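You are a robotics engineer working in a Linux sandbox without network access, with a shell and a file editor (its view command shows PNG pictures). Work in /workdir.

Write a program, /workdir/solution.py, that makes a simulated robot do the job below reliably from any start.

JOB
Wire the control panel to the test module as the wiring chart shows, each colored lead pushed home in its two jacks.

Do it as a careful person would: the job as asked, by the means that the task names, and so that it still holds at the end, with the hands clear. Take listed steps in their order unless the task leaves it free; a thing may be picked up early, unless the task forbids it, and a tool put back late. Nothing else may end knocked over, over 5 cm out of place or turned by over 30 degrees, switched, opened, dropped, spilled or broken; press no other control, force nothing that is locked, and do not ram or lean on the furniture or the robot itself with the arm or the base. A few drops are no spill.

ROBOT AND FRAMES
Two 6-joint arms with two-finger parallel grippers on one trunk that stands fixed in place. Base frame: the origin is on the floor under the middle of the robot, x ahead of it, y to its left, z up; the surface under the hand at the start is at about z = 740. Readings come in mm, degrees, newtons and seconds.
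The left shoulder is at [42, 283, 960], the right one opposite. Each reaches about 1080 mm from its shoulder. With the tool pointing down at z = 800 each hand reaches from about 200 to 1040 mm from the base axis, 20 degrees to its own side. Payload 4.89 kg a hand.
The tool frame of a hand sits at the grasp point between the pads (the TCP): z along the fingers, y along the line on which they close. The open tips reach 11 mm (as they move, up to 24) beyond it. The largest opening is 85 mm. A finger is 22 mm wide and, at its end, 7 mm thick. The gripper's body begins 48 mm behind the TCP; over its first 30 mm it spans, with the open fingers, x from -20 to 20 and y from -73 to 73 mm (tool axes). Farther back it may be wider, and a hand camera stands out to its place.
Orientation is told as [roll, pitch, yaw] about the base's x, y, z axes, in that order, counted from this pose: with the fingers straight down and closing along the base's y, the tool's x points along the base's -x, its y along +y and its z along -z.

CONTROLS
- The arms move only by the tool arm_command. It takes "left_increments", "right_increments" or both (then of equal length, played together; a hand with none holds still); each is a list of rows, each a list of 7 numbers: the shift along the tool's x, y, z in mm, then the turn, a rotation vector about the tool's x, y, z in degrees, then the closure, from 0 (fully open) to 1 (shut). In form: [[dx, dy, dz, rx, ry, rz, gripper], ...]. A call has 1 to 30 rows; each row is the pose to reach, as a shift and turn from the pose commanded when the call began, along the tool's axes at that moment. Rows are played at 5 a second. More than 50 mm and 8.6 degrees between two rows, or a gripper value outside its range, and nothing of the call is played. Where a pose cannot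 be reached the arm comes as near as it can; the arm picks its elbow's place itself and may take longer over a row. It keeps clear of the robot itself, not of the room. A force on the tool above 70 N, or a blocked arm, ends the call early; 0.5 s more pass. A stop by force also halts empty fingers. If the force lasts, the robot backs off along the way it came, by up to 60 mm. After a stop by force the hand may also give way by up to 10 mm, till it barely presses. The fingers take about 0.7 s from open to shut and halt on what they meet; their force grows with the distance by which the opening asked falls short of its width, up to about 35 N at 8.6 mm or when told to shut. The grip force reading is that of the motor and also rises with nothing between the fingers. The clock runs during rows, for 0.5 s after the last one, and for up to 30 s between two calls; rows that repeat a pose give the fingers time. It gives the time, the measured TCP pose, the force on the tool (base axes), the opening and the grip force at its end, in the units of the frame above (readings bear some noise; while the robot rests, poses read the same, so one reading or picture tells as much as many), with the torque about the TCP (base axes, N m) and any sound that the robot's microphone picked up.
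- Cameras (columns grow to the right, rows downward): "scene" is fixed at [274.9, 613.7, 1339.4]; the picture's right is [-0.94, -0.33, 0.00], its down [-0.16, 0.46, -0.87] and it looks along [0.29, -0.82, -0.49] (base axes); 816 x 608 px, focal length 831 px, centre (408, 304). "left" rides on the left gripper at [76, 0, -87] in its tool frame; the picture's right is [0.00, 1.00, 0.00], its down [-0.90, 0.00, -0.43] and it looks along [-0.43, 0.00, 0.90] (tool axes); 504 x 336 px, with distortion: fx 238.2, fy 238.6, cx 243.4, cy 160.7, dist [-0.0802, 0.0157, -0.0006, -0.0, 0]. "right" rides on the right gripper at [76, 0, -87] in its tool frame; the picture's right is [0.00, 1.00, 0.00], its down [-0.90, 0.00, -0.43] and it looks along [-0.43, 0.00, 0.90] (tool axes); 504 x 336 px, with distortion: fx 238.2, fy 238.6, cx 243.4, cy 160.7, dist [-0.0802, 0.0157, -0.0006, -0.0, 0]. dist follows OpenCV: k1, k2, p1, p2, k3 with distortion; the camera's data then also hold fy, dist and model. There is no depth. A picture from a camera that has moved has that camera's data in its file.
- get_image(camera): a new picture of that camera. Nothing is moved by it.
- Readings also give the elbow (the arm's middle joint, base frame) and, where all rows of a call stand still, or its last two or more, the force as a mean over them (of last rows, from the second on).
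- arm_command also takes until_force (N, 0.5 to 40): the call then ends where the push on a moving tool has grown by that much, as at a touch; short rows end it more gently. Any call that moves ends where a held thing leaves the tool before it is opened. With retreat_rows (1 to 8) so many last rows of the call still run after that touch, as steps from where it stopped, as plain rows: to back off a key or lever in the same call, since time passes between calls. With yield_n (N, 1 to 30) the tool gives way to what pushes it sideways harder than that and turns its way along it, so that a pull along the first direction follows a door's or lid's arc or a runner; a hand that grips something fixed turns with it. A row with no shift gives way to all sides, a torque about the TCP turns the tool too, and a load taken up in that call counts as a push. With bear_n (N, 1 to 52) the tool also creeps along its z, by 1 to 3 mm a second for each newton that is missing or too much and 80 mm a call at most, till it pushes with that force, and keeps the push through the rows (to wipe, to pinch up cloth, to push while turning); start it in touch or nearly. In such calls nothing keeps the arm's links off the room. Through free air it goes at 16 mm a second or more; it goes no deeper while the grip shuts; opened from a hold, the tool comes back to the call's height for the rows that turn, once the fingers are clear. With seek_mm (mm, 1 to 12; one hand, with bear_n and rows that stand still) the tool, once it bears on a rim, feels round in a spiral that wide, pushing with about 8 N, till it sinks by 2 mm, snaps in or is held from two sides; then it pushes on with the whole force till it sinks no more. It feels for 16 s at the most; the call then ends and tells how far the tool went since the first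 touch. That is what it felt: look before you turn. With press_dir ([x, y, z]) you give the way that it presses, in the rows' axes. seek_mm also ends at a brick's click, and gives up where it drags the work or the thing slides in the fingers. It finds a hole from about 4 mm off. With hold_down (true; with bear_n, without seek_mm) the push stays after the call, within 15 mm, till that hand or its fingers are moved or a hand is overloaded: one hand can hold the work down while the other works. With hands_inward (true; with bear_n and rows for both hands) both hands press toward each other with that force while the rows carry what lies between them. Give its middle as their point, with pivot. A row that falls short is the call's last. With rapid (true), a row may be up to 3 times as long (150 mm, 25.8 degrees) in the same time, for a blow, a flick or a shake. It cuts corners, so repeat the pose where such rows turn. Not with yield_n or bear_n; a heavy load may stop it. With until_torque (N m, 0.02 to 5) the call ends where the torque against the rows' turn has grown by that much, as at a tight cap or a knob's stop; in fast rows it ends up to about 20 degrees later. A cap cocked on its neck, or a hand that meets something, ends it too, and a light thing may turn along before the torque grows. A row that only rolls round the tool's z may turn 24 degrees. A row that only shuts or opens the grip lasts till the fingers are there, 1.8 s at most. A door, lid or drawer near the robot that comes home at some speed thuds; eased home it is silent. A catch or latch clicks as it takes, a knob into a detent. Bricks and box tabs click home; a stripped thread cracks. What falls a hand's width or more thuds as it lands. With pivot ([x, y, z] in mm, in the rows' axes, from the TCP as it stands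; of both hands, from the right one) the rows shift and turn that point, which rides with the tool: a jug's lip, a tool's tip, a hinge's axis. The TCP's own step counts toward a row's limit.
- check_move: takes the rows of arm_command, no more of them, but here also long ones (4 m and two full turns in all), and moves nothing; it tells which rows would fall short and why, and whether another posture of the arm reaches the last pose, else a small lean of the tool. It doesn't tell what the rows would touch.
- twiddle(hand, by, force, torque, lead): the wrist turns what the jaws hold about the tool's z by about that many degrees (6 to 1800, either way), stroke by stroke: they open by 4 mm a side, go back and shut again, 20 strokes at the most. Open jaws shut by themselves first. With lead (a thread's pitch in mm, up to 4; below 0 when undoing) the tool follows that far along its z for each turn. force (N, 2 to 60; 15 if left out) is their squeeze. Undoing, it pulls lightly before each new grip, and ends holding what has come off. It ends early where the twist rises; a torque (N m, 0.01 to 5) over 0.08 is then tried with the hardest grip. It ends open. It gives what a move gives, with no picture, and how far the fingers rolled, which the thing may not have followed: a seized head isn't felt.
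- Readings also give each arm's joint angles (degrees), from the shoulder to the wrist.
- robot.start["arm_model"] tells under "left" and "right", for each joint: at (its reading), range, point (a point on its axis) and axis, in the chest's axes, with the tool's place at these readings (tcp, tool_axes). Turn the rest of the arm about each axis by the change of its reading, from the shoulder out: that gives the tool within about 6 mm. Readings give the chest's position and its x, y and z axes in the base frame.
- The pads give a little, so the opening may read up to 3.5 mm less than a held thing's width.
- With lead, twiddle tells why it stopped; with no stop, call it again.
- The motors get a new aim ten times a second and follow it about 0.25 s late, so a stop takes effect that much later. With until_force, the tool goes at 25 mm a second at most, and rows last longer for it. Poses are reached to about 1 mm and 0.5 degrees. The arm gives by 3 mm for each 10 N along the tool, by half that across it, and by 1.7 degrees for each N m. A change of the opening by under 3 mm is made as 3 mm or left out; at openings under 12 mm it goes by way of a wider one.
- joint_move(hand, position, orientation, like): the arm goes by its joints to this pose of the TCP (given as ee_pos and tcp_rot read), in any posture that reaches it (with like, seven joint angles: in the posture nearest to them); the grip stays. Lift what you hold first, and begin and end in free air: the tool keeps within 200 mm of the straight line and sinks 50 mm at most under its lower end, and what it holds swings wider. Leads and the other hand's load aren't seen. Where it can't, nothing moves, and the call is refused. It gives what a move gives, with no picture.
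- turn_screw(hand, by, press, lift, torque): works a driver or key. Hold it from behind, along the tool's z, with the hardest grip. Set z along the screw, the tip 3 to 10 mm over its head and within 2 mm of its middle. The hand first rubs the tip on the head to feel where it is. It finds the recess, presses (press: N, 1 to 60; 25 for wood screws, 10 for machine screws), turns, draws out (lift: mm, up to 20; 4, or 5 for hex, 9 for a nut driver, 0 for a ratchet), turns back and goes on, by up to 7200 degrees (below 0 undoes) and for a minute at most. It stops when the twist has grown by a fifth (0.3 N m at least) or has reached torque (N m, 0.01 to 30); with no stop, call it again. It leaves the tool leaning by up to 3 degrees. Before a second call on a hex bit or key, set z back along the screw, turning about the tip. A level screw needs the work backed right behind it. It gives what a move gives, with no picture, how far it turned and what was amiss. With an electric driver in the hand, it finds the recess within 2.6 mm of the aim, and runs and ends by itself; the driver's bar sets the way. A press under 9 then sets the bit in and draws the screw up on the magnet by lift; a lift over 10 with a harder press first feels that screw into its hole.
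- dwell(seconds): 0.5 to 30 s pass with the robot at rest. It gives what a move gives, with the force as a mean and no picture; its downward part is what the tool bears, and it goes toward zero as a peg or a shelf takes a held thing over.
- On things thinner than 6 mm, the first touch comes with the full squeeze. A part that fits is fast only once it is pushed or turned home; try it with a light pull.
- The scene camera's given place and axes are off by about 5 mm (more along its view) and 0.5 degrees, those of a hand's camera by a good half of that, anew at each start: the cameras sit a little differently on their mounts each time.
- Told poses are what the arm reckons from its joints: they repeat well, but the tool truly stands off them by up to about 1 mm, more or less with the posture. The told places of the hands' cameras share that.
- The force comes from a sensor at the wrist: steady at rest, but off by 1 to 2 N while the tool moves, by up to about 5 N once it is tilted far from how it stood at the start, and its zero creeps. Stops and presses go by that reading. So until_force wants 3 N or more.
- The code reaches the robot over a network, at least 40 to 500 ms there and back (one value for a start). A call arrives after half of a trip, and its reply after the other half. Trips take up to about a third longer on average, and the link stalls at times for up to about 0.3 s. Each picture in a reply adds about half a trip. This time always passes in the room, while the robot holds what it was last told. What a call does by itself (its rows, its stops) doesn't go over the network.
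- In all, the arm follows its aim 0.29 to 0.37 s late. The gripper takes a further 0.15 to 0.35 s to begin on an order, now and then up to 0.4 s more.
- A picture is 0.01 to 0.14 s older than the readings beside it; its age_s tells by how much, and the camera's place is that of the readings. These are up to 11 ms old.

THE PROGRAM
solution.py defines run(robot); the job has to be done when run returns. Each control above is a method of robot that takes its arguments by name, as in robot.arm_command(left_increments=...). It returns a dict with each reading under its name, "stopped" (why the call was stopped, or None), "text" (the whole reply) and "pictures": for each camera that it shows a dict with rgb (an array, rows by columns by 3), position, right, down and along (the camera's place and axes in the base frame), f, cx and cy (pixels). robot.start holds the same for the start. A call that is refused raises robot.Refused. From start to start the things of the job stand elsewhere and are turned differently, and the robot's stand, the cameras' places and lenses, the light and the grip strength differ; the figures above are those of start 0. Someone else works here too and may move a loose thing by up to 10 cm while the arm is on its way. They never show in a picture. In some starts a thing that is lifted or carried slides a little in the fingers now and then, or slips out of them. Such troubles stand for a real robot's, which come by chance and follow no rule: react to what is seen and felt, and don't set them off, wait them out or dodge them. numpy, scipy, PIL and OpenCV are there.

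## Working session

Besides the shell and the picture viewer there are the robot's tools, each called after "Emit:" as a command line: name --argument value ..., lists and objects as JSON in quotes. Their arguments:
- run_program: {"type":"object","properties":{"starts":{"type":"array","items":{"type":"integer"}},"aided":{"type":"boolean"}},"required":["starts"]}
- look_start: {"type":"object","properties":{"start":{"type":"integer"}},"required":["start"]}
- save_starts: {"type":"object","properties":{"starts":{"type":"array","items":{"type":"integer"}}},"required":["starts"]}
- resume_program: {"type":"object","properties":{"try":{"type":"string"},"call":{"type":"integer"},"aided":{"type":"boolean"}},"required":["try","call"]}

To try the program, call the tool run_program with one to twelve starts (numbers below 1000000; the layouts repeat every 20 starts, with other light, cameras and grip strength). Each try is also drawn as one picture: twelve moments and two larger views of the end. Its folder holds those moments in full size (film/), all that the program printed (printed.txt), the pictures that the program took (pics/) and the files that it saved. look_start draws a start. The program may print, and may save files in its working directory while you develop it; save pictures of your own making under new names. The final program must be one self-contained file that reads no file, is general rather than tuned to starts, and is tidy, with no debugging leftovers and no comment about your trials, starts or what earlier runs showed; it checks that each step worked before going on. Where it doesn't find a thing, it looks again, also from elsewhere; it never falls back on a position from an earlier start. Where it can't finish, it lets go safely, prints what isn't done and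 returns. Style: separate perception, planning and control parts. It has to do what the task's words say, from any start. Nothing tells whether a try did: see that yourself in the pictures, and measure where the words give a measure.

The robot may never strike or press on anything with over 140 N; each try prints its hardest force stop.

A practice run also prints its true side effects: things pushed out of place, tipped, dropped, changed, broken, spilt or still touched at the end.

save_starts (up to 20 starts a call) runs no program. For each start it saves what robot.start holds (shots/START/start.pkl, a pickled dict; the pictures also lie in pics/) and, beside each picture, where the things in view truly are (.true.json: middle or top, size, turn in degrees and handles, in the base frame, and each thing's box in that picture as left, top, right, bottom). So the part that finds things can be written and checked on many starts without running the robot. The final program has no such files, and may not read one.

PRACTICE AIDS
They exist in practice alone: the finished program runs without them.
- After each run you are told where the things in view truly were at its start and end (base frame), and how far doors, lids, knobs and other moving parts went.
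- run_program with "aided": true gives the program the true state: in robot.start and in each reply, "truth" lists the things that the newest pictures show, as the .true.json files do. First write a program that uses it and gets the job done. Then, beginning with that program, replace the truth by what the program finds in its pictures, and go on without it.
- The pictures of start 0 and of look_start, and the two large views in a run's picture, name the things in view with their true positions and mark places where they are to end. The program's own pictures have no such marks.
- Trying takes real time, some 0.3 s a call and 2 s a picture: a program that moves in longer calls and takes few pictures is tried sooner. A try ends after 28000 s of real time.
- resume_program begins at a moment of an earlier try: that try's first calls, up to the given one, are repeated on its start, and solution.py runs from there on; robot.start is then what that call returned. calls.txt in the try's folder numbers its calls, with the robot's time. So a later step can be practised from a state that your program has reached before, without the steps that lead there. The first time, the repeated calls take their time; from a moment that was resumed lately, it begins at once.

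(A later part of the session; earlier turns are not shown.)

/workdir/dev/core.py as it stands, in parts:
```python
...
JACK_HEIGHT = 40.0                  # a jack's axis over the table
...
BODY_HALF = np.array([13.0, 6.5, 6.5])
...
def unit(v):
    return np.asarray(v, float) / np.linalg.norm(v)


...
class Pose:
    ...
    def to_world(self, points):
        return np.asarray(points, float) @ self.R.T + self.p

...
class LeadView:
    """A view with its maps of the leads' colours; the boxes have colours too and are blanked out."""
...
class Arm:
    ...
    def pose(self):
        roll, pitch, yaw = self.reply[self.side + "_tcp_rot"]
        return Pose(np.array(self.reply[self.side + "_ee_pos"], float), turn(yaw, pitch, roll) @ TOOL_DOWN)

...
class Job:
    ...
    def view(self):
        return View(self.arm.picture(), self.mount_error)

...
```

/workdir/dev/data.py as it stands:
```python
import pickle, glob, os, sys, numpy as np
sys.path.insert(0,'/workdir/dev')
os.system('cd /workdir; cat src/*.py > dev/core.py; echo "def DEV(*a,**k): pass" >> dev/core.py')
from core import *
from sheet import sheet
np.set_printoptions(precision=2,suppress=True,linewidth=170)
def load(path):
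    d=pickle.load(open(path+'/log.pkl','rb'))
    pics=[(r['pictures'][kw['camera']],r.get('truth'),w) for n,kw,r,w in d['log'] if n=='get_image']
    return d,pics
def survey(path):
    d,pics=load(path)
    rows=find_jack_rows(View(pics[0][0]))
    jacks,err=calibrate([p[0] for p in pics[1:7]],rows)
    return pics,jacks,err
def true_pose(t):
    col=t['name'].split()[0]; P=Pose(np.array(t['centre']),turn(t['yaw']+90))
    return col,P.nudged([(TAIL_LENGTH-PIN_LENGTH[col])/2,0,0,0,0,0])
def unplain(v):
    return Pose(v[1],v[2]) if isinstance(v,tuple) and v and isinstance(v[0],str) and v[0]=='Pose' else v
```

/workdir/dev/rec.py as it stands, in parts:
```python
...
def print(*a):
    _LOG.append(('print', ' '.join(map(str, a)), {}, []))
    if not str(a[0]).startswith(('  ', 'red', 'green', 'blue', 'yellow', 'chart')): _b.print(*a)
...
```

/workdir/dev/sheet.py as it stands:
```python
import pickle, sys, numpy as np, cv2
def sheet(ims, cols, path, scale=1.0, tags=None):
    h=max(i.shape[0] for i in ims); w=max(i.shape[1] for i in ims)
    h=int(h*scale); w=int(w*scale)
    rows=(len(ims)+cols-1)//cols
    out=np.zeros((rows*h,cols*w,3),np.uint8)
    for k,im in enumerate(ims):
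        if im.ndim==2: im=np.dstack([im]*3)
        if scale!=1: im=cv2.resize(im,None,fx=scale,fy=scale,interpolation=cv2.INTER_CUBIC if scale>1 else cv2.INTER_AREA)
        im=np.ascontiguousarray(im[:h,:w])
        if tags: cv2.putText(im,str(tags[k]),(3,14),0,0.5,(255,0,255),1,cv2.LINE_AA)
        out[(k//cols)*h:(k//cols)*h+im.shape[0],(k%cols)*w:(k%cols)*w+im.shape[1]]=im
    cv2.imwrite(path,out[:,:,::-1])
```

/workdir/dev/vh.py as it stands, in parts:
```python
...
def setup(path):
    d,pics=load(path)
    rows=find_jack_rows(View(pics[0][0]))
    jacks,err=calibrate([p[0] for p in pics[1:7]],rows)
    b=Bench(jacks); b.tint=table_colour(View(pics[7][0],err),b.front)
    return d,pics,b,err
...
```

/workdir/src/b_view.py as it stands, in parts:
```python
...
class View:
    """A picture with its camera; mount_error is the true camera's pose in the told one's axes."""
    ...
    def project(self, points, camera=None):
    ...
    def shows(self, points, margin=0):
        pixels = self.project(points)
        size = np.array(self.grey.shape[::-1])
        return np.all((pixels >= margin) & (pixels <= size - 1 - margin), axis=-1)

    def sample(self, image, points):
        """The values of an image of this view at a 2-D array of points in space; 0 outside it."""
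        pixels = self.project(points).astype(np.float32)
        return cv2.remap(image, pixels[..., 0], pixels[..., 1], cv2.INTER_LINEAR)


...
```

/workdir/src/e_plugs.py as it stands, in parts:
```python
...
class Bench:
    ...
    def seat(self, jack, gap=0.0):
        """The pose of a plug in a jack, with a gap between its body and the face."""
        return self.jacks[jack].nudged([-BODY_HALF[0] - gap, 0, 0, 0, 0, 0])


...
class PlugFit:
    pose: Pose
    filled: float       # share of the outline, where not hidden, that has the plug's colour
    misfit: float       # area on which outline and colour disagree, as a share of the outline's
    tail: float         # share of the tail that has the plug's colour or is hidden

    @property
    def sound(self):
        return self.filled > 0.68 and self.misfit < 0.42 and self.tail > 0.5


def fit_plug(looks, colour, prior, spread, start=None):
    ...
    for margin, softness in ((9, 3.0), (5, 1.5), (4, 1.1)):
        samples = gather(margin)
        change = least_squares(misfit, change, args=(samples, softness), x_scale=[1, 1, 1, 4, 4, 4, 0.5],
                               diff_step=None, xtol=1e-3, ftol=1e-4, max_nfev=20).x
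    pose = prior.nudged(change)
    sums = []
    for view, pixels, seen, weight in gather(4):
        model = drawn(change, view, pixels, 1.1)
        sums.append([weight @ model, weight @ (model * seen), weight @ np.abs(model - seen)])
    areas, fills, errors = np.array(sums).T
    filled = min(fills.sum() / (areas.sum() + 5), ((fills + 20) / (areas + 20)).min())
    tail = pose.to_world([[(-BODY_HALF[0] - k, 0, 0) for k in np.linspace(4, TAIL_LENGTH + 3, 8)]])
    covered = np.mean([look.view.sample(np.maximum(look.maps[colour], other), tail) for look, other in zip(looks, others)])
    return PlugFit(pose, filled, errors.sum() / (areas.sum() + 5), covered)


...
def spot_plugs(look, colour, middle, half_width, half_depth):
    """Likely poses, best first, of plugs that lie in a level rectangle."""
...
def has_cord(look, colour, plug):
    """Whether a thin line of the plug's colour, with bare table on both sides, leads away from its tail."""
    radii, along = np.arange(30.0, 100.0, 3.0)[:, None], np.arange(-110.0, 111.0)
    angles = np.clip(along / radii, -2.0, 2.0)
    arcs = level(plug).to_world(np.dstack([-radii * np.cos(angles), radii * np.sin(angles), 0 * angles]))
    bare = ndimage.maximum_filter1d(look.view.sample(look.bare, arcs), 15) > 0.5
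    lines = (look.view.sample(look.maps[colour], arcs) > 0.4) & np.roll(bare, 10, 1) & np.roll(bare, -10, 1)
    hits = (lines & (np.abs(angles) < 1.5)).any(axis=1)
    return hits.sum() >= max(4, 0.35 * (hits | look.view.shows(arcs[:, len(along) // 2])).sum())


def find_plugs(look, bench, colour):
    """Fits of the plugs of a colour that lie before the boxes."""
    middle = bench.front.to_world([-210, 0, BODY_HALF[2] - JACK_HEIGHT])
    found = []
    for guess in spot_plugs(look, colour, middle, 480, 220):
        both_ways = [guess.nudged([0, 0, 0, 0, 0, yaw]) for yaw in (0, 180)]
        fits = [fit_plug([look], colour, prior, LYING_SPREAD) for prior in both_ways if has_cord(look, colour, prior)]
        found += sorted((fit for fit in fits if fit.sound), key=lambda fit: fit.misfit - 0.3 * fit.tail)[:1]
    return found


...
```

```bash
cd /workdir && cat src/c_jacks.py src/d_chart.py; cat dev/t3.py dev/vh.py dev/show.py; cat dev/t3.out | head -120; ls runs
```

```text
# ----------------------------------------------------------------------------------------------
# Perception: the jacks
# ----------------------------------------------------------------------------------------------
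def ring_template(step, blur):
    grid = plane_grid(np.zeros(2), np.array([1, 0]), np.array([0, 1]), 11.0, 11.0, step)
    radius = np.linalg.norm(grid, axis=-1)
    ring = np.clip((RING_RADIUS - radius) / step + 0.5, 0, 1) * np.clip((radius - 2.6) / step + 0.5, 0, 1)
    return cv2.GaussianBlur(ring.astype(np.float32), (0, 0), blur / step)


def spot_rings(view):
    """Light rings on upright faces at the jacks' height, as (place, likeness)."""
    template = ring_template(1.0, 1.8)
    margin = len(template) // 2
    depths, across = np.arange(480.0, 860.0, 1.5), np.array([0.0, 1.0, 0.0])
    likeness = []
    for x in depths:
        strip = plane_grid([x, 0, NOMINAL_TABLE + JACK_HEIGHT], across, -UP, 500 + margin, margin, 1.0)
        likeness.append(cv2.matchTemplate(view.sample(view.grey, strip), template, cv2.TM_CCOEFF_NORMED)[0])
    likeness = np.array(likeness)
    peaks = np.argwhere((likeness == ndimage.maximum_filter(likeness, (11, 17))) & (likeness > 0.65))
    rings = [(np.array([depths[i], j - 500.0, NOMINAL_TABLE + JACK_HEIGHT]), likeness[i, j]) for i, j in peaks]
    return sorted((r for r in rings if view.shows(r[0], 8)), key=lambda r: -r[1])[:40]


def find_jack_rows(view):
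    """The two rows of four evenly spaced jacks, from left to right, or None."""
    rings = spot_rings(view)
    places = np.array([r[0] for r in rings])
    rows = []
    for first, last in itertools.permutations(range(len(rings)), 2):
        pitch = (places[last] - places[first]) / 3
        if not (35 < -pitch[1] < 60 and abs(pitch[0]) < 15):
            continue
        gaps = np.linalg.norm(places[None] - (places[first] + np.arange(4)[:, None] * pitch)[:, None], axis=2)
        if gaps.min(axis=1).max() < 4:
            members = gaps.argmin(axis=1)
            rows.append((sum(rings[k][1] for k in members), members))
    pairs = [(a[0] + b[0], np.r_[a[1], b[1]]) for a, b in itertools.permutations(rows, 2)
             if places[a[1][3], 1] > places[b[1][0], 1] + 30]
    return places[max(pairs, key=lambda pair: pair[0])[1]].reshape(2, 4, 3) if pairs else None


def face_axes(row):
    """Axes of the face that holds a row of jacks: x into the jacks, y to the left, z up."""
    leftward = np.linalg.svd(row - row.mean(axis=0))[2][0]
    return turn(heading(leftward * np.sign(leftward[1])) - 90.0)


def locate_ring(view, jack, reach):
    """The pixel of the ring's middle within reach of a jack's expected pose, or None."""
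    step = 0.25
    template = ring_template(step, 0.8)
    grid = plane_grid(jack.p, -jack.R[:, 1], -UP, 11 + reach, 11 + reach, step)
    if not view.shows(jack.p, 20):
        return None
    likeness = cv2.matchTemplate(view.sample(view.grey, grid), template, cv2.TM_CCOEFF_NORMED)
    i, j = np.unravel_index(likeness.argmax(), likeness.shape)
    if likeness[i, j] < 0.85 or not (0 < i < len(likeness) - 1 and 0 < j < len(likeness) - 1):
        return None

    def vertex(a, b, c):
        return 0.5 * (a - c) / (a - 2 * b + c) * step

    margin = len(template) // 2
    middle = grid[i + margin, j + margin]
    return view.project(middle - vertex(*likeness[i - 1:i + 2, j]) * UP
                        - vertex(*likeness[i, j - 1:j + 2]) * jack.R[:, 1])


def jack_poses(rows):
    return [Pose(place, face_axes(row)) for row in rows for place in row]


def calibrate(pictures, rows):
    """Fit the jacks and the camera's mount error to the rings in several pictures.

    Returns (jack poses, mount error), or None if a jack was seen too seldom or the views disagree.
    """
    guess = np.r_[np.zeros(6), rows.ravel()]
    for reach in (16.0, 5.0):
        views = [View(picture, guess[:6]) for picture in pictures]
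        sightings = [(view, k, pixel) for view in views
                     for k, jack in enumerate(jack_poses(guess[6:].reshape(2, 4, 3)))
                     if (pixel := locate_ring(view, jack, reach)) is not None]
        if np.bincount([k for _, k, _ in sightings], minlength=8).min() < 2:
            return None

        def misfit(x):
            cameras = {view: view.told.nudged(x[:6]) for view in views}
            places = x[6:].reshape(8, 3)
            errors = [view.project(places[k], cameras[view]) - pixel for view, k, pixel in sightings]
            return np.r_[np.ravel(errors) / 0.3, x[:3] / 2.5, x[3:6] / 0.3]

        fit = least_squares(misfit, guess, loss="soft_l1")
        guess = fit.x
    if np.median(np.abs(fit.fun)) > 3:
        return None
    return jack_poses(guess[6:].reshape(2, 4, 3)), guess[:6]


# ----------------------------------------------------------------------------------------------
# Perception: the wiring chart
# ----------------------------------------------------------------------------------------------
def jack_label(views, jack):
    """The lettering over a jack, dark on light and cropped to its ink, from the most frontal view."""
    middle = jack.p + LABEL_RISE * UP
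    view = max((v for v in views if v.shows(middle, 30)), key=lambda v: unit(middle - v.camera.p) @ jack.R[:, 0])
    patch = view.sample(view.grey, plane_grid(middle, -jack.R[:, 1], -UP, 23.0, 7.5, 0.25))
    smooth = cv2.GaussianBlur(patch, (0, 0), 1.5)
    ink = smooth > 0.5 * (np.percentile(smooth, 20) + np.percentile(smooth, 99))
    rows, columns = np.flatnonzero(ink.sum(axis=1) > 3), np.flatnonzero(ink.sum(axis=0) > 1)
    return -patch[rows[0]:rows[-1] + 1, columns[0]:columns[-1] + 1]


def find_bar(mask, paper):
    """The left and right end of the longest thin straight stripe with paper on both sides, or None."""
    blobs, count = ndimage.label(mask)
    bars = []
    for k in 1 + np.flatnonzero(np.bincount(blobs.ravel(), minlength=count + 1)[1:] > 300):
        points = np.argwhere(blobs == k)[:, ::-1].astype(float)
        middle = points.mean(axis=0)
        along, across = np.linalg.svd(points - middle, full_matrices=False)[2]
        reach = (points - middle) @ along
        flanks = [ndimage.map_coordinates(paper, (points + side * across).T[::-1], order=0).mean() for side in (-11, 11)]
        if np.ptp(reach) > 90 and ((points - middle) @ across).std() < 5 and min(flanks) > 0.5:
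            ends = sorted([middle + reach.min() * along, middle + reach.max() * along], key=lambda end: end[0])
            bars.append((np.ptp(reach), ends))
    return max(bars, key=lambda bar: bar[0])[1] if bars else None


def lettering_likeness(label, box):
    """How well a label matches, at any likely size, the lettering within a patch of the chart."""
    best = -1.0
    for height, stretch in itertools.product(range(24, 50, 2), (0.9, 0.95, 1.0, 1.05, 1.1)):
        width = round(label.shape[1] * height / label.shape[0] * stretch)
        sized = cv2.resize(label, (width, height), interpolation=cv2.INTER_AREA)
        sized = cv2.copyMakeBorder(sized, 3, 3, 5, 5, cv2.BORDER_CONSTANT, value=float(np.percentile(label, 90)))
        if sized.shape[0] <= box.shape[0] and sized.shape[1] <= box.shape[1]:
            best = max(best, cv2.matchTemplate(box, sized, cv2.TM_CCOEFF_NORMED).max())
    return best


def read_chart(view, table, front, labels):
    """Match the words at the ends of the chart's coloured bars with the labels over the jacks.

    Returns {colour: (left jack, right jack)}, or None unless the reading is clear.
    """
    lean = np.radians(25.0)
    across, down = -front.R[:, 1], front.R @ [-np.sin(lean), 0.0, -np.cos(lean)]
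    sheet = plane_grid(front.to_world([225, 0, 110]), across, down, 300, 150, 1.0)
    maps = colour_maps(view, table)
    grey = view.sample(view.grey, sheet)
    paper = (grey > 0.65 * np.percentile(grey, 75)) & (view.sample(sum(maps.values()), sheet) < 0.3)
    boxes = []
    for colour in COLOURS:
        ends = find_bar(view.sample(maps[colour], sheet) > 0.3, paper.astype(float))
        if ends is None:
            return None
        for (column, row), outward in zip(ends, (-1, 1)):
            middle = sheet[0, 0] + (column + 58 * outward) * across + row * down
            boxes.append(view.sample(view.grey, plane_grid(middle, across, down, 64, 18, 0.5)))
    likeness = np.array([[lettering_likeness(label, box) for label in labels] for box in boxes])

    readings = []
    for rows in ((0, 4), (4, 0)):
        jacks, margin = np.zeros(8, int), np.inf
        for end, first in enumerate(rows):
            block = likeness[end::2, first:first + 4]
            ranked = sorted(itertools.permutations(range(4)), key=lambda order: -block[range(4), order].sum())
            jacks[end::2] = first + np.array(ranked[0])
            margin = min(margin, block[range(4), ranked[0]].sum() - block[range(4), ranked[1]].sum())
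        readings.append((likeness[range(8), jacks].min(), margin, jacks))
    weakest, margin, jacks = max(readings, key=lambda reading: reading[0])
    print('chart', round(weakest, 2), round(margin, 2))  # DEV
    if weakest < 0.6 or margin < 0.1:
        return None
    return {colour: tuple(sorted(jacks[2 * k:2 * k + 2].tolist())) for k, colour in enumerate(COLOURS)}


from vh import *
import time
tot=[0,0,0]
for path in sorted(glob.glob('/workdir/runs/007_*')):
    d,pics,b,err=setup(path); t0=time.time()
    ks=[k for k,p in enumerate(pics) if 'loose_plugs' in p[2]]
    last=None
    for k in ks:
        T=[true_pose(t) for t in pics[k][1] if t['name'].endswith('plug') and t['centre'][2]<770]
        key=(np.round([t[1].p for t in T],-1).tolist(),np.round(pics[k][0]['position'],-1).tolist())
        if key==last: continue
        last=key
        look=LeadView(View(pics[k][0],err),b)
        for c in set(t[0] for t in T):
            F=find_plugs(look,b,c); TT=[t for cc,t in T if cc==c]
            for t in TT:
                m=[f for f in F if np.linalg.norm(f.pose.p-t.p)<9 and f.pose.R[:,0]@t.R[:,0]>0.9]
                tot[0]+=1
                if not m and look.view.shows(t.to_world([[-45,0,0],[20,0,0]]),4).all(): print(path[-7:],k+1,'miss',c,t.p.round(),round(heading(t.R[:,0]))); tot[1]+=1
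            for f in F:
                if not any(np.linalg.norm(f.pose.p-t.p)<9 and f.pose.R[:,0]@t.R[:,0]>0.9 for t in TT): print(path[-7:],k+1,'false',c,f.pose.p.round(),round(heading(f.pose.R[:,0])),np.round([f.filled,f.misfit,f.tail],2)); tot[2]+=1
print(tot)
from data import *
def setup(path):
    d,pics=load(path)
    rows=find_jack_rows(View(pics[0][0]))
    jacks,err=calibrate([p[0] for p in pics[1:7]],rows)
    b=Bench(jacks); b.tint=table_colour(View(pics[7][0],err),b.front)
    return d,pics,b,err
def events(d,tag):
    n=0
    for l in d['log']:
        if l[0]=='get_image': n+=1
        if l[0]=='DEV' and l[1]==tag: yield n,{k:unplain(v) for k,v in l[2].items()}
def zoom(view,pose,maps=None,half=45,s=4):
    c=view.project(pose.to_world([-4,0,0])).astype(int); x0,y0=max(c[0]-half,0),max(c[1]-half,0)
    im=(np.clip(view.rgb/255,0,1)**0.6*255).astype(np.uint8) if maps is None else np.dstack([(maps*255).astype(np.uint8)]*3)
    im=cv2.resize(im[y0:y0+2*half,x0:x0+2*half],None,fx=s,fy=s,interpolation=cv2.INTER_CUBIC)
    for pts in (BODY_POINTS,TAIL_POINTS):
        q=(view.project(pose.to_world(pts))-[x0,y0]+0.5)*s-0.5
        cv2.polylines(im,[cv2.convexHull(q.astype(np.int32))],True,(255,0,255),1)
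    return im
if __name__=='__main__':
    d,pics,b,err=setup('/workdir/runs/006_start1')
    ims=[];ims2=[];ims3=[]
    for n,e in list(events(d,'held'))[:5]:
        look=LeadView(View(pics[n-1][0],err),b); P=e['tool']*e['held']
        ims.append(zoom(look.view,P)); ims2.append(zoom(look.view,P,look.maps[e['task']['colour']]))
    for n,e in list(events(d,'take'))[:5]:
        look=LeadView(View(pics[n-3][0],err),b); P=level(e['plug'])
        ims3.append(zoom(look.view,P,half=30,s=6))
    sheet(ims+ims2+ims3,5,'z.png')
"""one line per attempt. usage: show.py RUNGLOB [all]"""
import pickle,sys,glob,re
def num(s): return [float(v) for v in re.findall(r'-?\d+\.?\d*',s.replace('np.float64',''))]
for path in sorted(glob.glob('/workdir/runs/'+sys.argv[1]+'*')):
    d=pickle.load(open(path+'/log.pkl','rb')); print('==',path[14:]); n=0; rows=[]
    for l in d['log']:
        if l[0]=='get_image': n+=1
        if l[0]!='print': continue
        t=l[1]
        if t.startswith(('red','green','blue','yellow')):
            v=num(t); rows.append([False,f"{n} {t[0]}{int(v[0])} ({v[1]:.0f},{v[2]:.0f},{v[4]:.0f}°)"])
        elif not rows: continue
        elif t.startswith('  grasp'):
            v=num(t); rows[-1][1]+=' G'+(','.join(f'{a:g}' for a in v[:5]) if len(v)>4 else 'None'); rows[-1][0]|=len(v)<5 or v[4]>20
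        elif t.startswith('  held'):
            v=num(t); odd=abs(v[0])>2.2 or abs(v[4])>9 or v[6]<0.88
            if odd: rows[-1][1]+=f' H{n}:x{v[0]:g} p{v[4]:g} f{v[6]:g} w{v[9]:g}'; rows[-1][0]=True
        elif t.startswith('  push'):
            v=num(t); odd=abs(v[1]+0.8)>1.2 or abs(v[2])>1.5 or abs(v[3])>1.5 or 'True' not in t
            if odd: rows[-1][1]+=f" P{v[0]:g}>{v[1]:g},{v[2]:g},{v[3]:g} {'snap' if 'True' in t else 'silent'}"; rows[-1][0]=True
        elif t.startswith('  pull'): pass
        elif t.startswith('seated'): print('  ',t)
        else: rows[-1][1]+=' !'+t.replace('Setback: ','').replace('the ','').strip()[:60]; rows[-1][0]=True
    last=None
    for odd,t in rows:
        key=re.sub(r'[-\d.]+','',t)
        if (odd or len(sys.argv)>2) and key!=last: print('  ',t)
        last=key
start10 39 false red [719. 128. 749.] 2 [0.89 0.1  1.  ]
start10 41 false blue [ 679. -244.  747.] 2 [0.71 0.38 1.  ]
start10 49 false red [719. 128. 749.] 1 [0.88 0.11 1.  ]
start10 50 miss blue [ 573. -177.  746.] 34
start10 51 false blue [ 680. -244.  748.] 1 [0.71 0.37 1.  ]
start10 70 false yellow [ 514. -178.  747.] -95 [0.71 0.36 1.  ]
start10 77 false yellow [ 695. -318.  748.] -6 [0.7  0.19 0.94]
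start10 84 false yellow [ 695. -317.  748.] -6 [0.72 0.18 0.93]
start10 84 false yellow [ 534. -222.  747.] -28 [0.69 0.4  0.91]
start10 90 false yellow [ 695. -317.  748.] -6 [0.7  0.2  0.95]
start10 97 false yellow [ 695. -317.  748.] -6 [0.73 0.19 0.96]
start10 109 false yellow [ 695. -317.  748.] -5 [0.73 0.18 0.93]
start10 123 false yellow [ 695. -317.  748.] -5 [0.72 0.18 0.93]
start10 130 false yellow [ 695. -317.  748.] -6 [0.73 0.18 0.91]
start10 144 false yellow [ 695. -317.  748.] -6 [0.73 0.18 0.95]
start11 17 false yellow [513. 134. 746.] 176 [0.76 0.33 0.95]
start11 18 false yellow [520. 133. 746.] -3 [0.73 0.26 0.98]
start11 18 miss red [520. 134. 746.] 0
start11 20 false yellow [512. 134. 746.] 176 [0.77 0.32 0.97]
start11 21 false yellow [521. 133. 746.] -3 [0.72 0.28 0.97]
start11 21 miss red [520. 134. 746.] 0
start11 23 false yellow [523. 134. 746.] 10 [0.74 0.37 0.98]
start11 24 false yellow [521. 133. 746.] -2 [0.71 0.28 0.99]
start11 24 miss red [520. 134. 746.] 0
start11 26 false yellow [512. 134. 746.] 176 [0.78 0.32 0.97]
start11 27 false yellow [520. 133. 746.] -3 [0.71 0.29 0.98]
start11 27 miss red [520. 134. 746.] 0
start17 46 miss red [555.  26. 746.] -11
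start17 46 false red [671. 230. 748.] 4 [0.88 0.11 1.  ]
start17 49 miss red [555.  26. 746.] -11
start17 49 false red [671. 230. 748.] 4 [0.88 0.11 1.  ]
start17 52 miss red [555.  26. 746.] -11
start17 52 false red [671. 230. 748.] 4 [0.89 0.1  1.  ]
start17 55 miss red [555.  26. 746.] -11
start17 55 false red [672. 230. 748.] 6 [0.88 0.1  1.  ]
start17 63 miss red [555.  26. 746.] -11
start17 63 false red [671. 230. 748.] 5 [0.88 0.1  0.99]
start17 71 miss red [555.  26. 746.] -11
start17 71 false red [671. 230. 748.] 4 [0.88 0.11 1.  ]
start17 74 miss red [555.  26. 746.] -11
start17 74 false red [671. 230. 748.] 4 [0.88 0.1  1.  ]
start17 77 miss red [555.  26. 746.] -11
start17 77 false red [671. 230. 748.] 5 [0.88 0.11 1.  ]
start17 80 miss red [555.  26. 746.] -11
start17 80 false red [671. 230. 748.] 3 [0.88 0.11 0.99]
start17 83 miss red [555.  26. 746.] -11
start17 83 false red [671. 229. 748.] 4 [0.88 0.1  1.  ]
start17 86 miss red [555.  26. 746.] -11
start17 86 false red [671. 230. 748.] 4 [0.88 0.1  1.  ]
start17 89 miss red [555.  26. 746.] -11
start17 89 false red [671. 230. 748.] 5 [0.88 0.1  0.99]
start17 92 miss red [555.  26. 746.] -11
start17 92 false red [671. 230. 748.] 5 [0.88 0.1  1.  ]
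start17 95 miss red [555.  26. 746.] -11
start17 95 false red [672. 230. 748.] 5 [0.88 0.1  1.  ]
start17 98 miss red [555.  26. 746.] -11
start17 98 false red [671. 230. 748.] 4 [0.88 0.1  1.  ]
_start2 10 false yellow [480.  -2. 746.] -171 [0.68 0.39 1.  ]
_start2 22 miss green [573. 223. 746.] 3
_start2 23 miss yellow [616. -43. 746.] -10
_start2 23 false red [722. 279. 748.] 4 [0.89 0.1  0.99]
_start2 25 miss red [579.  44. 746.] -23
_start2 26 false yellow [539.  50. 747.] 119 [0.9  0.17 0.52]
_start2 26 false red [565. 220. 747.] 15 [0.79 0.28 0.97]
_start2 26 false red [537. 216. 746.] 179 [0.71 0.36 1.  ]
_start2 33 miss green [573. 223. 746.] 3
_start2 34 miss yellow [616. -43. 746.] -11
_start2 34 false red [722. 279. 748.] 4 [0.89 0.11 0.99]
_start2 36 false blue [694. 119. 747.] -1 [0.7  0.28 0.99]
_start2 36 miss red [583.  43. 746.] -26
_start2 37 false blue [687.  77. 746.] 3 [0.68 0.35 1.  ]
_start2 37 false blue [ 600. -105.  747.] -60 [0.69 0.33 0.99]
_start2 37 false yellow [544.  52. 747.] 118 [0.77 0.29 0.57]
_start2 37 false red [551. 218. 746.] -178 [0.77 0.35 0.99]
_start2 37 false red [540. 217. 746.] 179 [0.74 0.33 1.  ]
_start2 44 miss green [573. 223. 746.] 3
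_start2 45 miss yellow [616. -43. 746.] -11
_start2 45 false red [723. 280. 748.] 5 [0.89 0.1  1.  ]
_start2 47 miss red [583.  43. 746.] -26
_start2 48 false red [539. 217. 746.] 178 [0.77 0.29 1.  ]
_start2 48 false red [563. 220. 747.] 15 [0.81 0.27 0.98]
_start2 55 miss green [573. 223. 746.] 3
_start2 56 false red [723. 280. 748.] 5 [0.89 0.1  0.99]
_start2 57 miss red [588.  42. 746.] -24
_start2 57 false red [578.  47. 746.] -22 [0.73 0.41 0.96]
_start2 57 false red [576.  47. 747.] -22 [0.72 0.41 0.97]
_start2 58 false yellow [ 694. -149.  747.] -1 [0.7  0.21 0.77]
_start2 58 miss red [588.  42. 746.] -24
_start2 59 false red [565. 219. 747.] 17 [0.77 0.32 0.99]
_start2 65 miss green [573. 223. 746.] 3
_start2 66 false red [722. 279. 748.] 4 [0.89 0.11 0.99]
_start2 67 miss yellow [560.  19. 747.] -67
_start2 67 miss red [588.  15. 746.] -40
_start2 68 false yellow [ 699. -149.  747.] -1 [0.74 0.18 0.91]
_start2 69 false yellow [555.  38. 746.] -66 [0.76 0.33 0.97]
_start2 69 false red [559. 218. 747.] -174 [0.76 0.36 0.99]
_start2 82 false red [722. 279. 748.] 4 [0.89 0.1  1.  ]
_start2 89 miss yellow [577.  17. 746.] -50
_start2 90 false red [723. 279. 748.] 5 [0.89 0.1  1.  ]
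_start6 17 false red [ 536. -100.  747.] 112 [0.73 0.41 0.99]
_start6 27 false red [ 522. -156.  747.] -41 [0.69 0.24 1.  ]
_start6 78 false yellow [458. -83. 747.] -103 [0.72 0.29 0.99]
_start6 78 false red [454. -76. 747.] 105 [0.8  0.25 1.  ]
_start6 82 false yellow [458. -83. 747.] -102 [0.73 0.29 1.  ]
_start6 82 false red [454. -76. 747.] 104 [0.82 0.18 1.  ]
_start6 86 false yellow [458. -82. 747.] -102 [0.73 0.29 0.99]
[495, 36, 70]
002_start1
003_start1
004_start1
005_start0
005_start10
005_start11
005_start13
005_start16
005_start17
005_start18
005_start19
005_start2
005_start3
005_start6
005_start9
006_start0
006_start1
007_start1
007_start10
007_start11
007_start17
007_start2
007_start6
008_start10
009_start10
```

```bash
cd /workdir && cat dev/data.py; cat > dev/vz.py <<'EOF'
"""zoom on places: vz.py run:n:x,y ... -> picture + colour maps"""
from vh import *
import sys,functools
S=functools.cache(lambda r: setup(glob.glob('/workdir/runs/'+r)[0]))
ims=[]
for a in sys.argv[1:]:
    r,n,xy=a.split(':'); d,pics,b,err=S(r); x,y=map(float,xy.split(','))
    look=LeadView(View(pics[int(n)-1][0],err),b)
    c=look.view.project([x,y,746.]).astype(int); h=40; x0,y0=max(c[0]-h,0),max(c[1]-h,0)
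    im=(np.clip(look.view.rgb/255,0,1)**0.7*255).astype(np.uint8)
    m=sum(look.maps[k][...,None]*np.array(v) for k,v in dict(red=(255,0,0),yellow=(255,255,0),green=(0,255,0),blue=(60,60,255)).items())
    m=np.clip(m,0,255).astype(np.uint8)
    for q in (im,m):
        z=np.zeros((2*h,2*h,3),np.uint8); cut=q[y0:y0+2*h,x0:x0+2*h]; z[:cut.shape[0],:cut.shape[1]]=cut
        ims.append(cv2.resize(z,None,fx=3,fy=3,interpolation=cv2.INTER_NEAREST))
sheet(ims,6,'z.png')
EOF
cd dev && python vz.py 007_start11:18:520,134 007_start17:46:555,26 007_start2:22:573,223 007_start2:26:550,218 007_start2:23:616,-43 007_start2:26:539,50 007_start6:78:456,-80 007_start10:50:573,-177 007_start10:70:514,-178 007_start6:27:522,-156 007_start2:10:480,-2 007_start2:57:588,42
```

```text
import pickle, glob, os, sys, numpy as np
sys.path.insert(0,'/workdir/dev')
os.system('cd /workdir; cat src/*.py > dev/core.py; echo "def DEV(*a,**k): pass" >> dev/core.py')
from core import *
from sheet import sheet
np.set_printoptions(precision=2,suppress=True,linewidth=170)
def load(path):
    d=pickle.load(open(path+'/log.pkl','rb'))
    pics=[(r['pictures'][kw['camera']],r.get('truth'),w) for n,kw,r,w in d['log'] if n=='get_image']
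    return d,pics
def survey(path):
    d,pics=load(path)
    rows=find_jack_rows(View(pics[0][0]))
    jacks,err=calibrate([p[0] for p in pics[1:7]],rows)
    return pics,jacks,err
def true_pose(t):
    col=t['name'].split()[0]; P=Pose(np.array(t['centre']),turn(t['yaw']+90))
    return col,P.nudged([(TAIL_LENGTH-PIN_LENGTH[col])/2,0,0,0,0,0])
def unplain(v):
    return Pose(v[1],v[2]) if isinstance(v,tuple) and v and isinstance(v[0],str) and v[0]=='Pose' else v
```

View /workdir/dev/z.png

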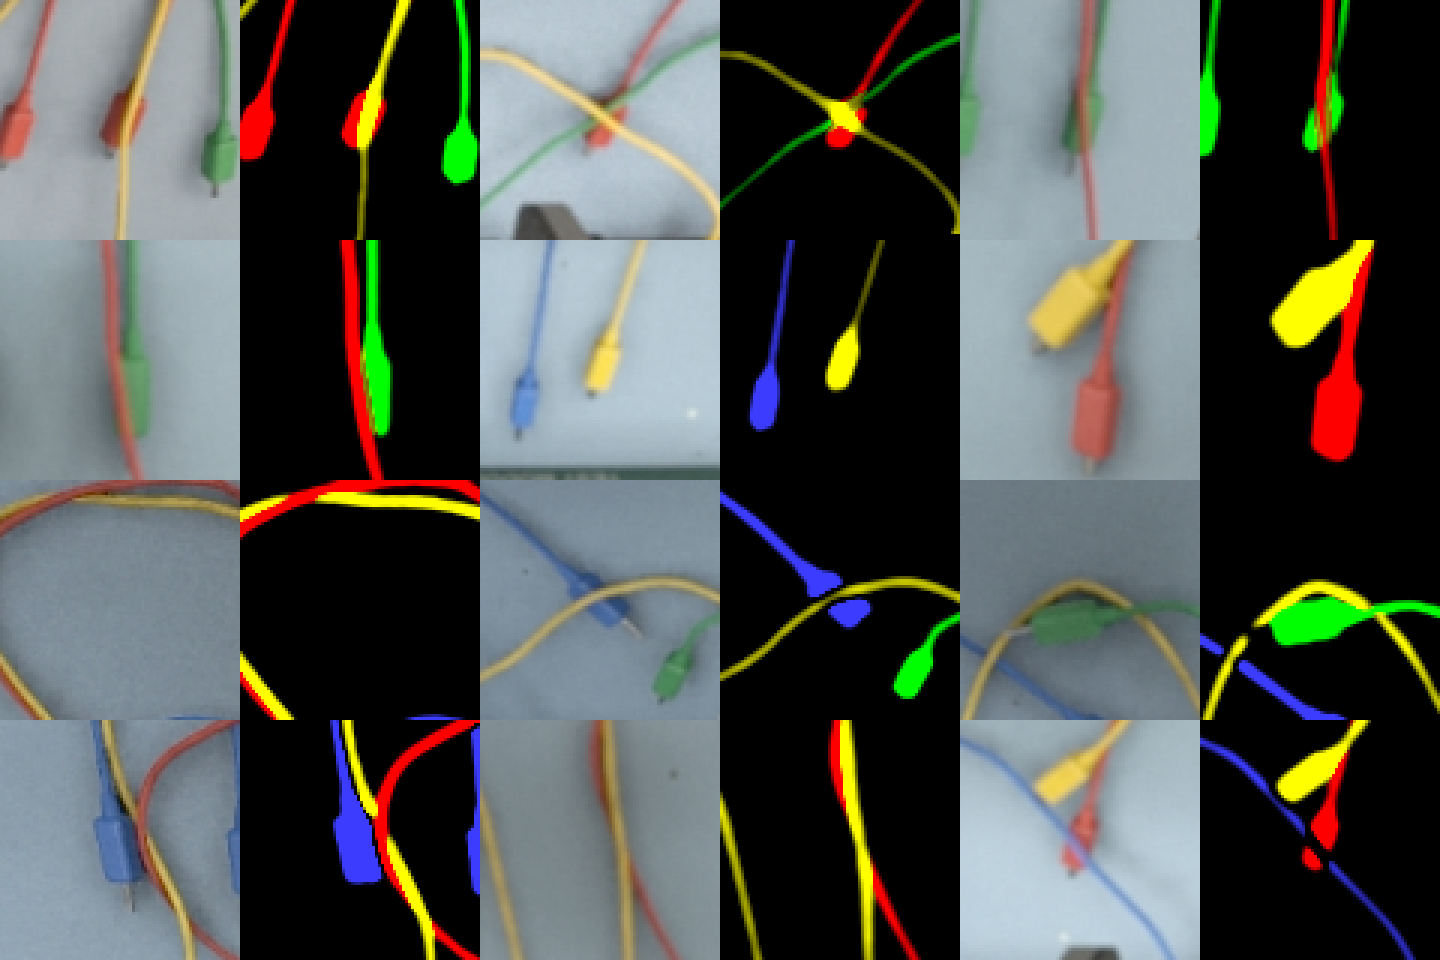

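```bash
cd /workdir && python - <<'EOF'
import re
p='src/e_plugs.py'; s=open(p).read()
s=s.replace('''    tail: float         # share of the tail that has the plug's colour or is hidden

    @property
    def sound(self):
        return self.filled > 0.68 and self.misfit < 0.42 and self.tail > 0.5
''','''    hidden: float       # share of the outline that is hidden
    tail: float         # share of the tail that has the plug's colour or is hidden
    runs_on: float      # share of the stretch beyond the body that has the plug's colour, as a mere cord would

    @property
    def sound(self):
        return self.filled > 0.68 and self.misfit < 0.42 and self.tail > 0.5

    @property
    def doubt(self):
        return self.misfit + 0.15 * self.hidden + 0.3 * (1 - self.tail) + 0.3 * self.runs_on
''')
s=s.replace('''        sums.append([weight @ model, weight @ (model * seen), weight @ np.abs(model - seen)])
    areas, fills, errors = np.array(sums).T
''','''        sums.append([model.sum(), weight @ model, weight @ (model * seen), weight @ np.abs(model - seen)])
    outlines, areas, fills, errors = np.array(sums).T
''')
s=s.replace('''    return PlugFit(pose, filled, errors.sum() / (areas.sum() + 5), covered)
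''','''    ahead = pose.to_world([[(BODY_HALF[0] + k, y, 0) for y in range(-9, 10)] for k in range(7, 22, 2)])
    runs_on = np.mean([look.view.sample(look.maps[colour], ahead).max(axis=1) > 0.3 for look in looks])
    return PlugFit(pose, filled, errors.sum() / (areas.sum() + 5), 1 - areas.sum() / (outlines.sum() + 1), covered, runs_on)
''')
s=s.replace("lines = (look.view.sample(look.maps[colour], arcs) > 0.4)","lines = (look.view.sample(look.maps[colour], arcs) > 0.25)")
s=s.replace('''def find_plugs(look, bench, colour):
    """Fits of the plugs of a colour that lie before the boxes."""
    middle = bench.front.to_world([-210, 0, BODY_HALF[2] - JACK_HEIGHT])
    found = []
    for guess in spot_plugs(look, colour, middle, 480, 220):
''','''def find_plugs(look, bench, colour, seated):
    """Fits of the plugs of a colour that lie before the boxes, leaving out those in the seated jacks."""
    middle, eye = bench.front.to_world([-210, 0, BODY_HALF[2] - JACK_HEIGHT]), look.view.camera.p
    found = []
    for guess in spot_plugs(look, colour, middle, 480, 220):
        if any(np.linalg.norm(np.cross(bench.seat(jack).p - eye, unit(guess.p - eye))) < 14 for jack in seated):
            continue
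''')
s=s.replace("key=lambda fit: fit.misfit - 0.3 * fit.tail)[:1]","key=lambda fit: fit.doubt)[:1]")
open(p,'w').write(s)
EOF
cat > dev/t3.py <<'EOF'
from vh import *
import time,sys
from multiprocessing import Pool
def one(path):
    out=[]
    d,pics,b,err=setup(path)
    ks=[k for k,p in enumerate(pics) if 'loose_plugs' in p[2] or p[2][1:3]==['look','take_stock'] or 'take_stock' in p[2] or 'find_tasks' in p[2]]
    last=[]
    for k in ks:
        T=[true_pose(t) for t in pics[k][1] if t['name'].endswith('plug') and t['centre'][2]<770]
        S=[true_pose(t) for t in pics[k][1] if t['name'].endswith('plug') and t['centre'][2]>=770]
        key=(np.round([t[1].p for t in T],-1).tolist(),np.round(pics[k][0]['position'],-1).tolist())
        if key in last: continue
        last.append(key)
        look=LeadView(View(pics[k][0],err),b)
        for c in set(t[0] for t in T):
            seated=[int(np.argmin([np.linalg.norm(j.p-t.p) for j in b.jacks])) for cc,t in S if cc==c]
            F=find_plugs(look,b,c,seated); TT=[t for cc,t in T if cc==c]
            ok=lambda f,t: np.linalg.norm(f.pose.p-t.p)<9 and f.pose.R[:,0]@t.R[:,0]>0.9
            for t in TT:
                if not any(ok(f,t) for f in F) and look.view.shows(t.to_world([[-45,0,0],[20,0,0]]),4).all(): out.append((path[14:],k+1,'miss',c,t.p.round(),None))
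            for f in F:
                out.append((path[14:],k+1,'true' if any(ok(f,t) for t in TT) else 'false',c,f.pose.p.round(),np.array([f.doubt,f.filled,f.misfit,f.hidden,f.tail,f.runs_on])))
    return out
if __name__=='__main__':
    R=sum(Pool(2).map(one,sorted(glob.glob('/workdir/runs/'+sys.argv[1]+'_*')),1),[])
    pickle.dump(R,open('t3.pkl','wb'))
    for r in R:
        if r[2]=='false' or (r[2]=='true' and r[5][0]>0.33): print(*r)
    print([sum(r[2]==k for r in R) for k in ('true','miss','false')])
    print(np.percentile([r[5][0] for r in R if r[2]=='true'],[10,50,75,90,95,99]))
EOF
cd dev && export OMP_NUM_THREADS=1 OPENBLAS_NUM_THREADS=1 && time python t3.py 007
```

```text
007_start10 39 false red [719. 128. 749.] [0.22 0.89 0.1  0.24 1.   0.25]
007_start10 41 false blue [ 679. -244.  747.] [0.41 0.71 0.38 0.21 1.   0.  ]
007_start10 49 false red [719. 128. 749.] [0.22 0.88 0.11 0.25 1.   0.25]
007_start10 51 false blue [ 680. -244.  748.] [0.41 0.71 0.37 0.25 1.   0.  ]
007_start10 70 false yellow [ 514. -178.  747.] [0.66 0.71 0.36 0.74 1.   0.62]
007_start10 77 false yellow [ 695. -318.  748.] [0.33 0.7  0.19 0.79 0.94 0.  ]
007_start10 84 false yellow [ 695. -317.  748.] [0.32 0.72 0.18 0.79 0.93 0.  ]
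007_start10 84 false yellow [ 534. -222.  747.] [0.83 0.69 0.4  0.67 0.91 1.  ]
007_start10 90 false yellow [ 695. -317.  748.] [0.33 0.7  0.2  0.79 0.95 0.  ]
007_start10 97 false yellow [ 695. -317.  748.] [0.32 0.73 0.19 0.77 0.96 0.  ]
007_start11 17 false yellow [513. 134. 746.] [0.75 0.76 0.33 0.68 0.95 1.  ]
007_start11 18 false yellow [520. 133. 746.] [0.46 0.73 0.26 0.81 0.98 0.25]
007_start11 21 false yellow [521. 133. 746.] [0.48 0.72 0.28 0.8  0.97 0.25]
007_start11 24 false yellow [521. 133. 746.] [0.48 0.71 0.28 0.82 0.99 0.25]
007_start11 26 false yellow [512. 134. 746.] [0.73 0.78 0.32 0.65 0.97 1.  ]
007_start11 48 true red [573.  63. 747.] [0.48 0.89 0.17 0.   0.98 1.  ]
007_start11 62 true blue [540. -96. 746.] [0.46 0.87 0.16 0.   1.   1.  ]
007_start17 45 true red [554.  27. 746.] [0.36 0.73 0.21 0.58 0.79 0.  ]
007_start17 46 false red [671. 230. 748.] [0.22 0.88 0.11 0.25 1.   0.25]
007_start17 63 false red [671. 230. 748.] [0.22 0.88 0.1  0.25 0.99 0.25]
007_start17 70 true red [554.  27. 746.] [0.36 0.76 0.2  0.58 0.78 0.  ]
007_start17 71 false red [671. 230. 748.] [0.22 0.88 0.11 0.25 1.   0.25]
007_start17 77 false red [671. 230. 748.] [0.25 0.88 0.11 0.23 1.   0.38]
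007_start2 10 false yellow [480.  -2. 746.] [0.48 0.68 0.39 0.61 1.   0.  ]
007_start2 23 false red [722. 279. 748.] [0.21 0.89 0.1  0.22 0.99 0.25]
007_start2 26 false red [550. 218. 747.] [0.58 0.76 0.34 0.61 1.   0.5 ]
007_start2 26 false red [537. 216. 746.] [0.44 0.71 0.36 0.51 1.   0.  ]
007_start2 26 false yellow [539.  50. 747.] [0.49 0.9  0.17 0.17 0.52 0.5 ]
007_start2 34 false red [722. 279. 748.] [0.22 0.89 0.11 0.22 0.99 0.25]
007_start2 35 true yellow [546.  45. 746.] [0.34 0.69 0.32 0.09 0.98 0.  ]
007_start2 35 true yellow [546.  45. 747.] [0.33 0.69 0.31 0.09 0.98 0.  ]
007_start2 36 false blue [694. 119. 747.] [0.38 0.7  0.28 0.64 0.99 0.  ]
007_start2 37 false red [551. 218. 746.] [0.56 0.77 0.35 0.62 0.99 0.38]
007_start2 37 false red [540. 217. 746.] [0.41 0.74 0.33 0.54 1.   0.  ]
007_start2 37 false yellow [544.  52. 747.] [0.69 0.77 0.29 0.28 0.57 0.75]
007_start2 37 false blue [687.  77. 746.] [0.41 0.68 0.35 0.4  1.   0.  ]
007_start2 37 false blue [ 600. -105.  747.] [0.33 0.69 0.33 0.01 0.99 0.  ]
007_start2 45 false red [723. 280. 748.] [0.21 0.89 0.1  0.2  1.   0.25]
007_start2 45 true yellow [547.  46. 747.] [0.34 0.82 0.19 0.08 0.54 0.  ]
007_start2 46 true green [571. 222. 746.] [0.34 0.72 0.23 0.53 0.87 0.  ]
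007_start2 46 true green [570. 222. 747.] [0.35 0.72 0.23 0.53 0.85 0.  ]
007_start2 46 true yellow [549.  42. 746.] [0.35 0.76 0.25 0.03 0.68 0.  ]
007_start2 48 false red [539. 217. 746.] [0.37 0.77 0.29 0.56 1.   0.  ]
007_start2 48 false red [549. 218. 746.] [0.55 0.77 0.34 0.62 0.99 0.38]
007_start2 56 true red [591.  41. 746.] [0.34 0.72 0.32 0.05 0.97 0.  ]
007_start2 56 false red [723. 280. 748.] [0.21 0.89 0.1  0.21 0.99 0.25]
007_start2 57 false red [578.  47. 746.] [0.69 0.73 0.41 0.01 0.96 0.88]
007_start2 57 false red [576.  47. 747.] [0.68 0.72 0.41 0.02 0.97 0.88]
007_start2 57 false yellow [ 722. -191.  748.] [0.23 0.91 0.09 0.29 0.93 0.25]
007_start2 58 false yellow [ 694. -149.  747.] [0.37 0.7  0.21 0.62 0.77 0.  ]
007_start2 59 false red [553. 217. 747.] [0.66 0.73 0.38 0.62 1.   0.62]
007_start2 66 false red [722. 279. 748.] [0.22 0.89 0.11 0.21 0.99 0.25]
007_start2 66 true yellow [565.  19. 746.] [0.34 0.74 0.32 0.12 0.99 0.  ]
007_start2 67 false yellow [ 721. -191.  748.] [0.23 0.91 0.09 0.28 0.94 0.25]
007_start2 68 false yellow [ 699. -149.  747.] [0.32 0.74 0.18 0.77 0.91 0.  ]
007_start2 69 false red [559. 218. 747.] [0.76 0.76 0.36 0.66 0.99 1.  ]
007_start2 69 false yellow [555.  38. 746.] [0.68 0.76 0.33 0.27 0.97 1.  ]
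007_start2 82 false red [722. 279. 748.] [0.21 0.89 0.1  0.22 1.   0.25]
007_start2 90 false red [723. 279. 748.] [0.21 0.89 0.1  0.22 1.   0.25]
007_start6 17 false red [ 536. -100.  747.] [0.65 0.73 0.41 0.54 0.99 0.5 ]
007_start6 27 false red [ 522. -156.  747.] [0.37 0.69 0.24 0.89 1.   0.  ]
007_start6 78 false red [454. -76. 747.] [0.45 0.8  0.25 0.6  1.   0.38]
007_start6 78 false yellow [458. -83. 747.] [0.49 0.72 0.29 0.57 0.99 0.38]
007_start6 82 false red [454. -76. 747.] [0.42 0.82 0.18 0.62 1.   0.5 ]
007_start6 82 false yellow [458. -83. 747.] [0.49 0.73 0.29 0.59 1.   0.38]
[398, 21, 53]
[0.11 0.15 0.18 0.26 0.3  0.35]
real	3m14.931s
user	5m27.469s
sys	0m15.082s
```

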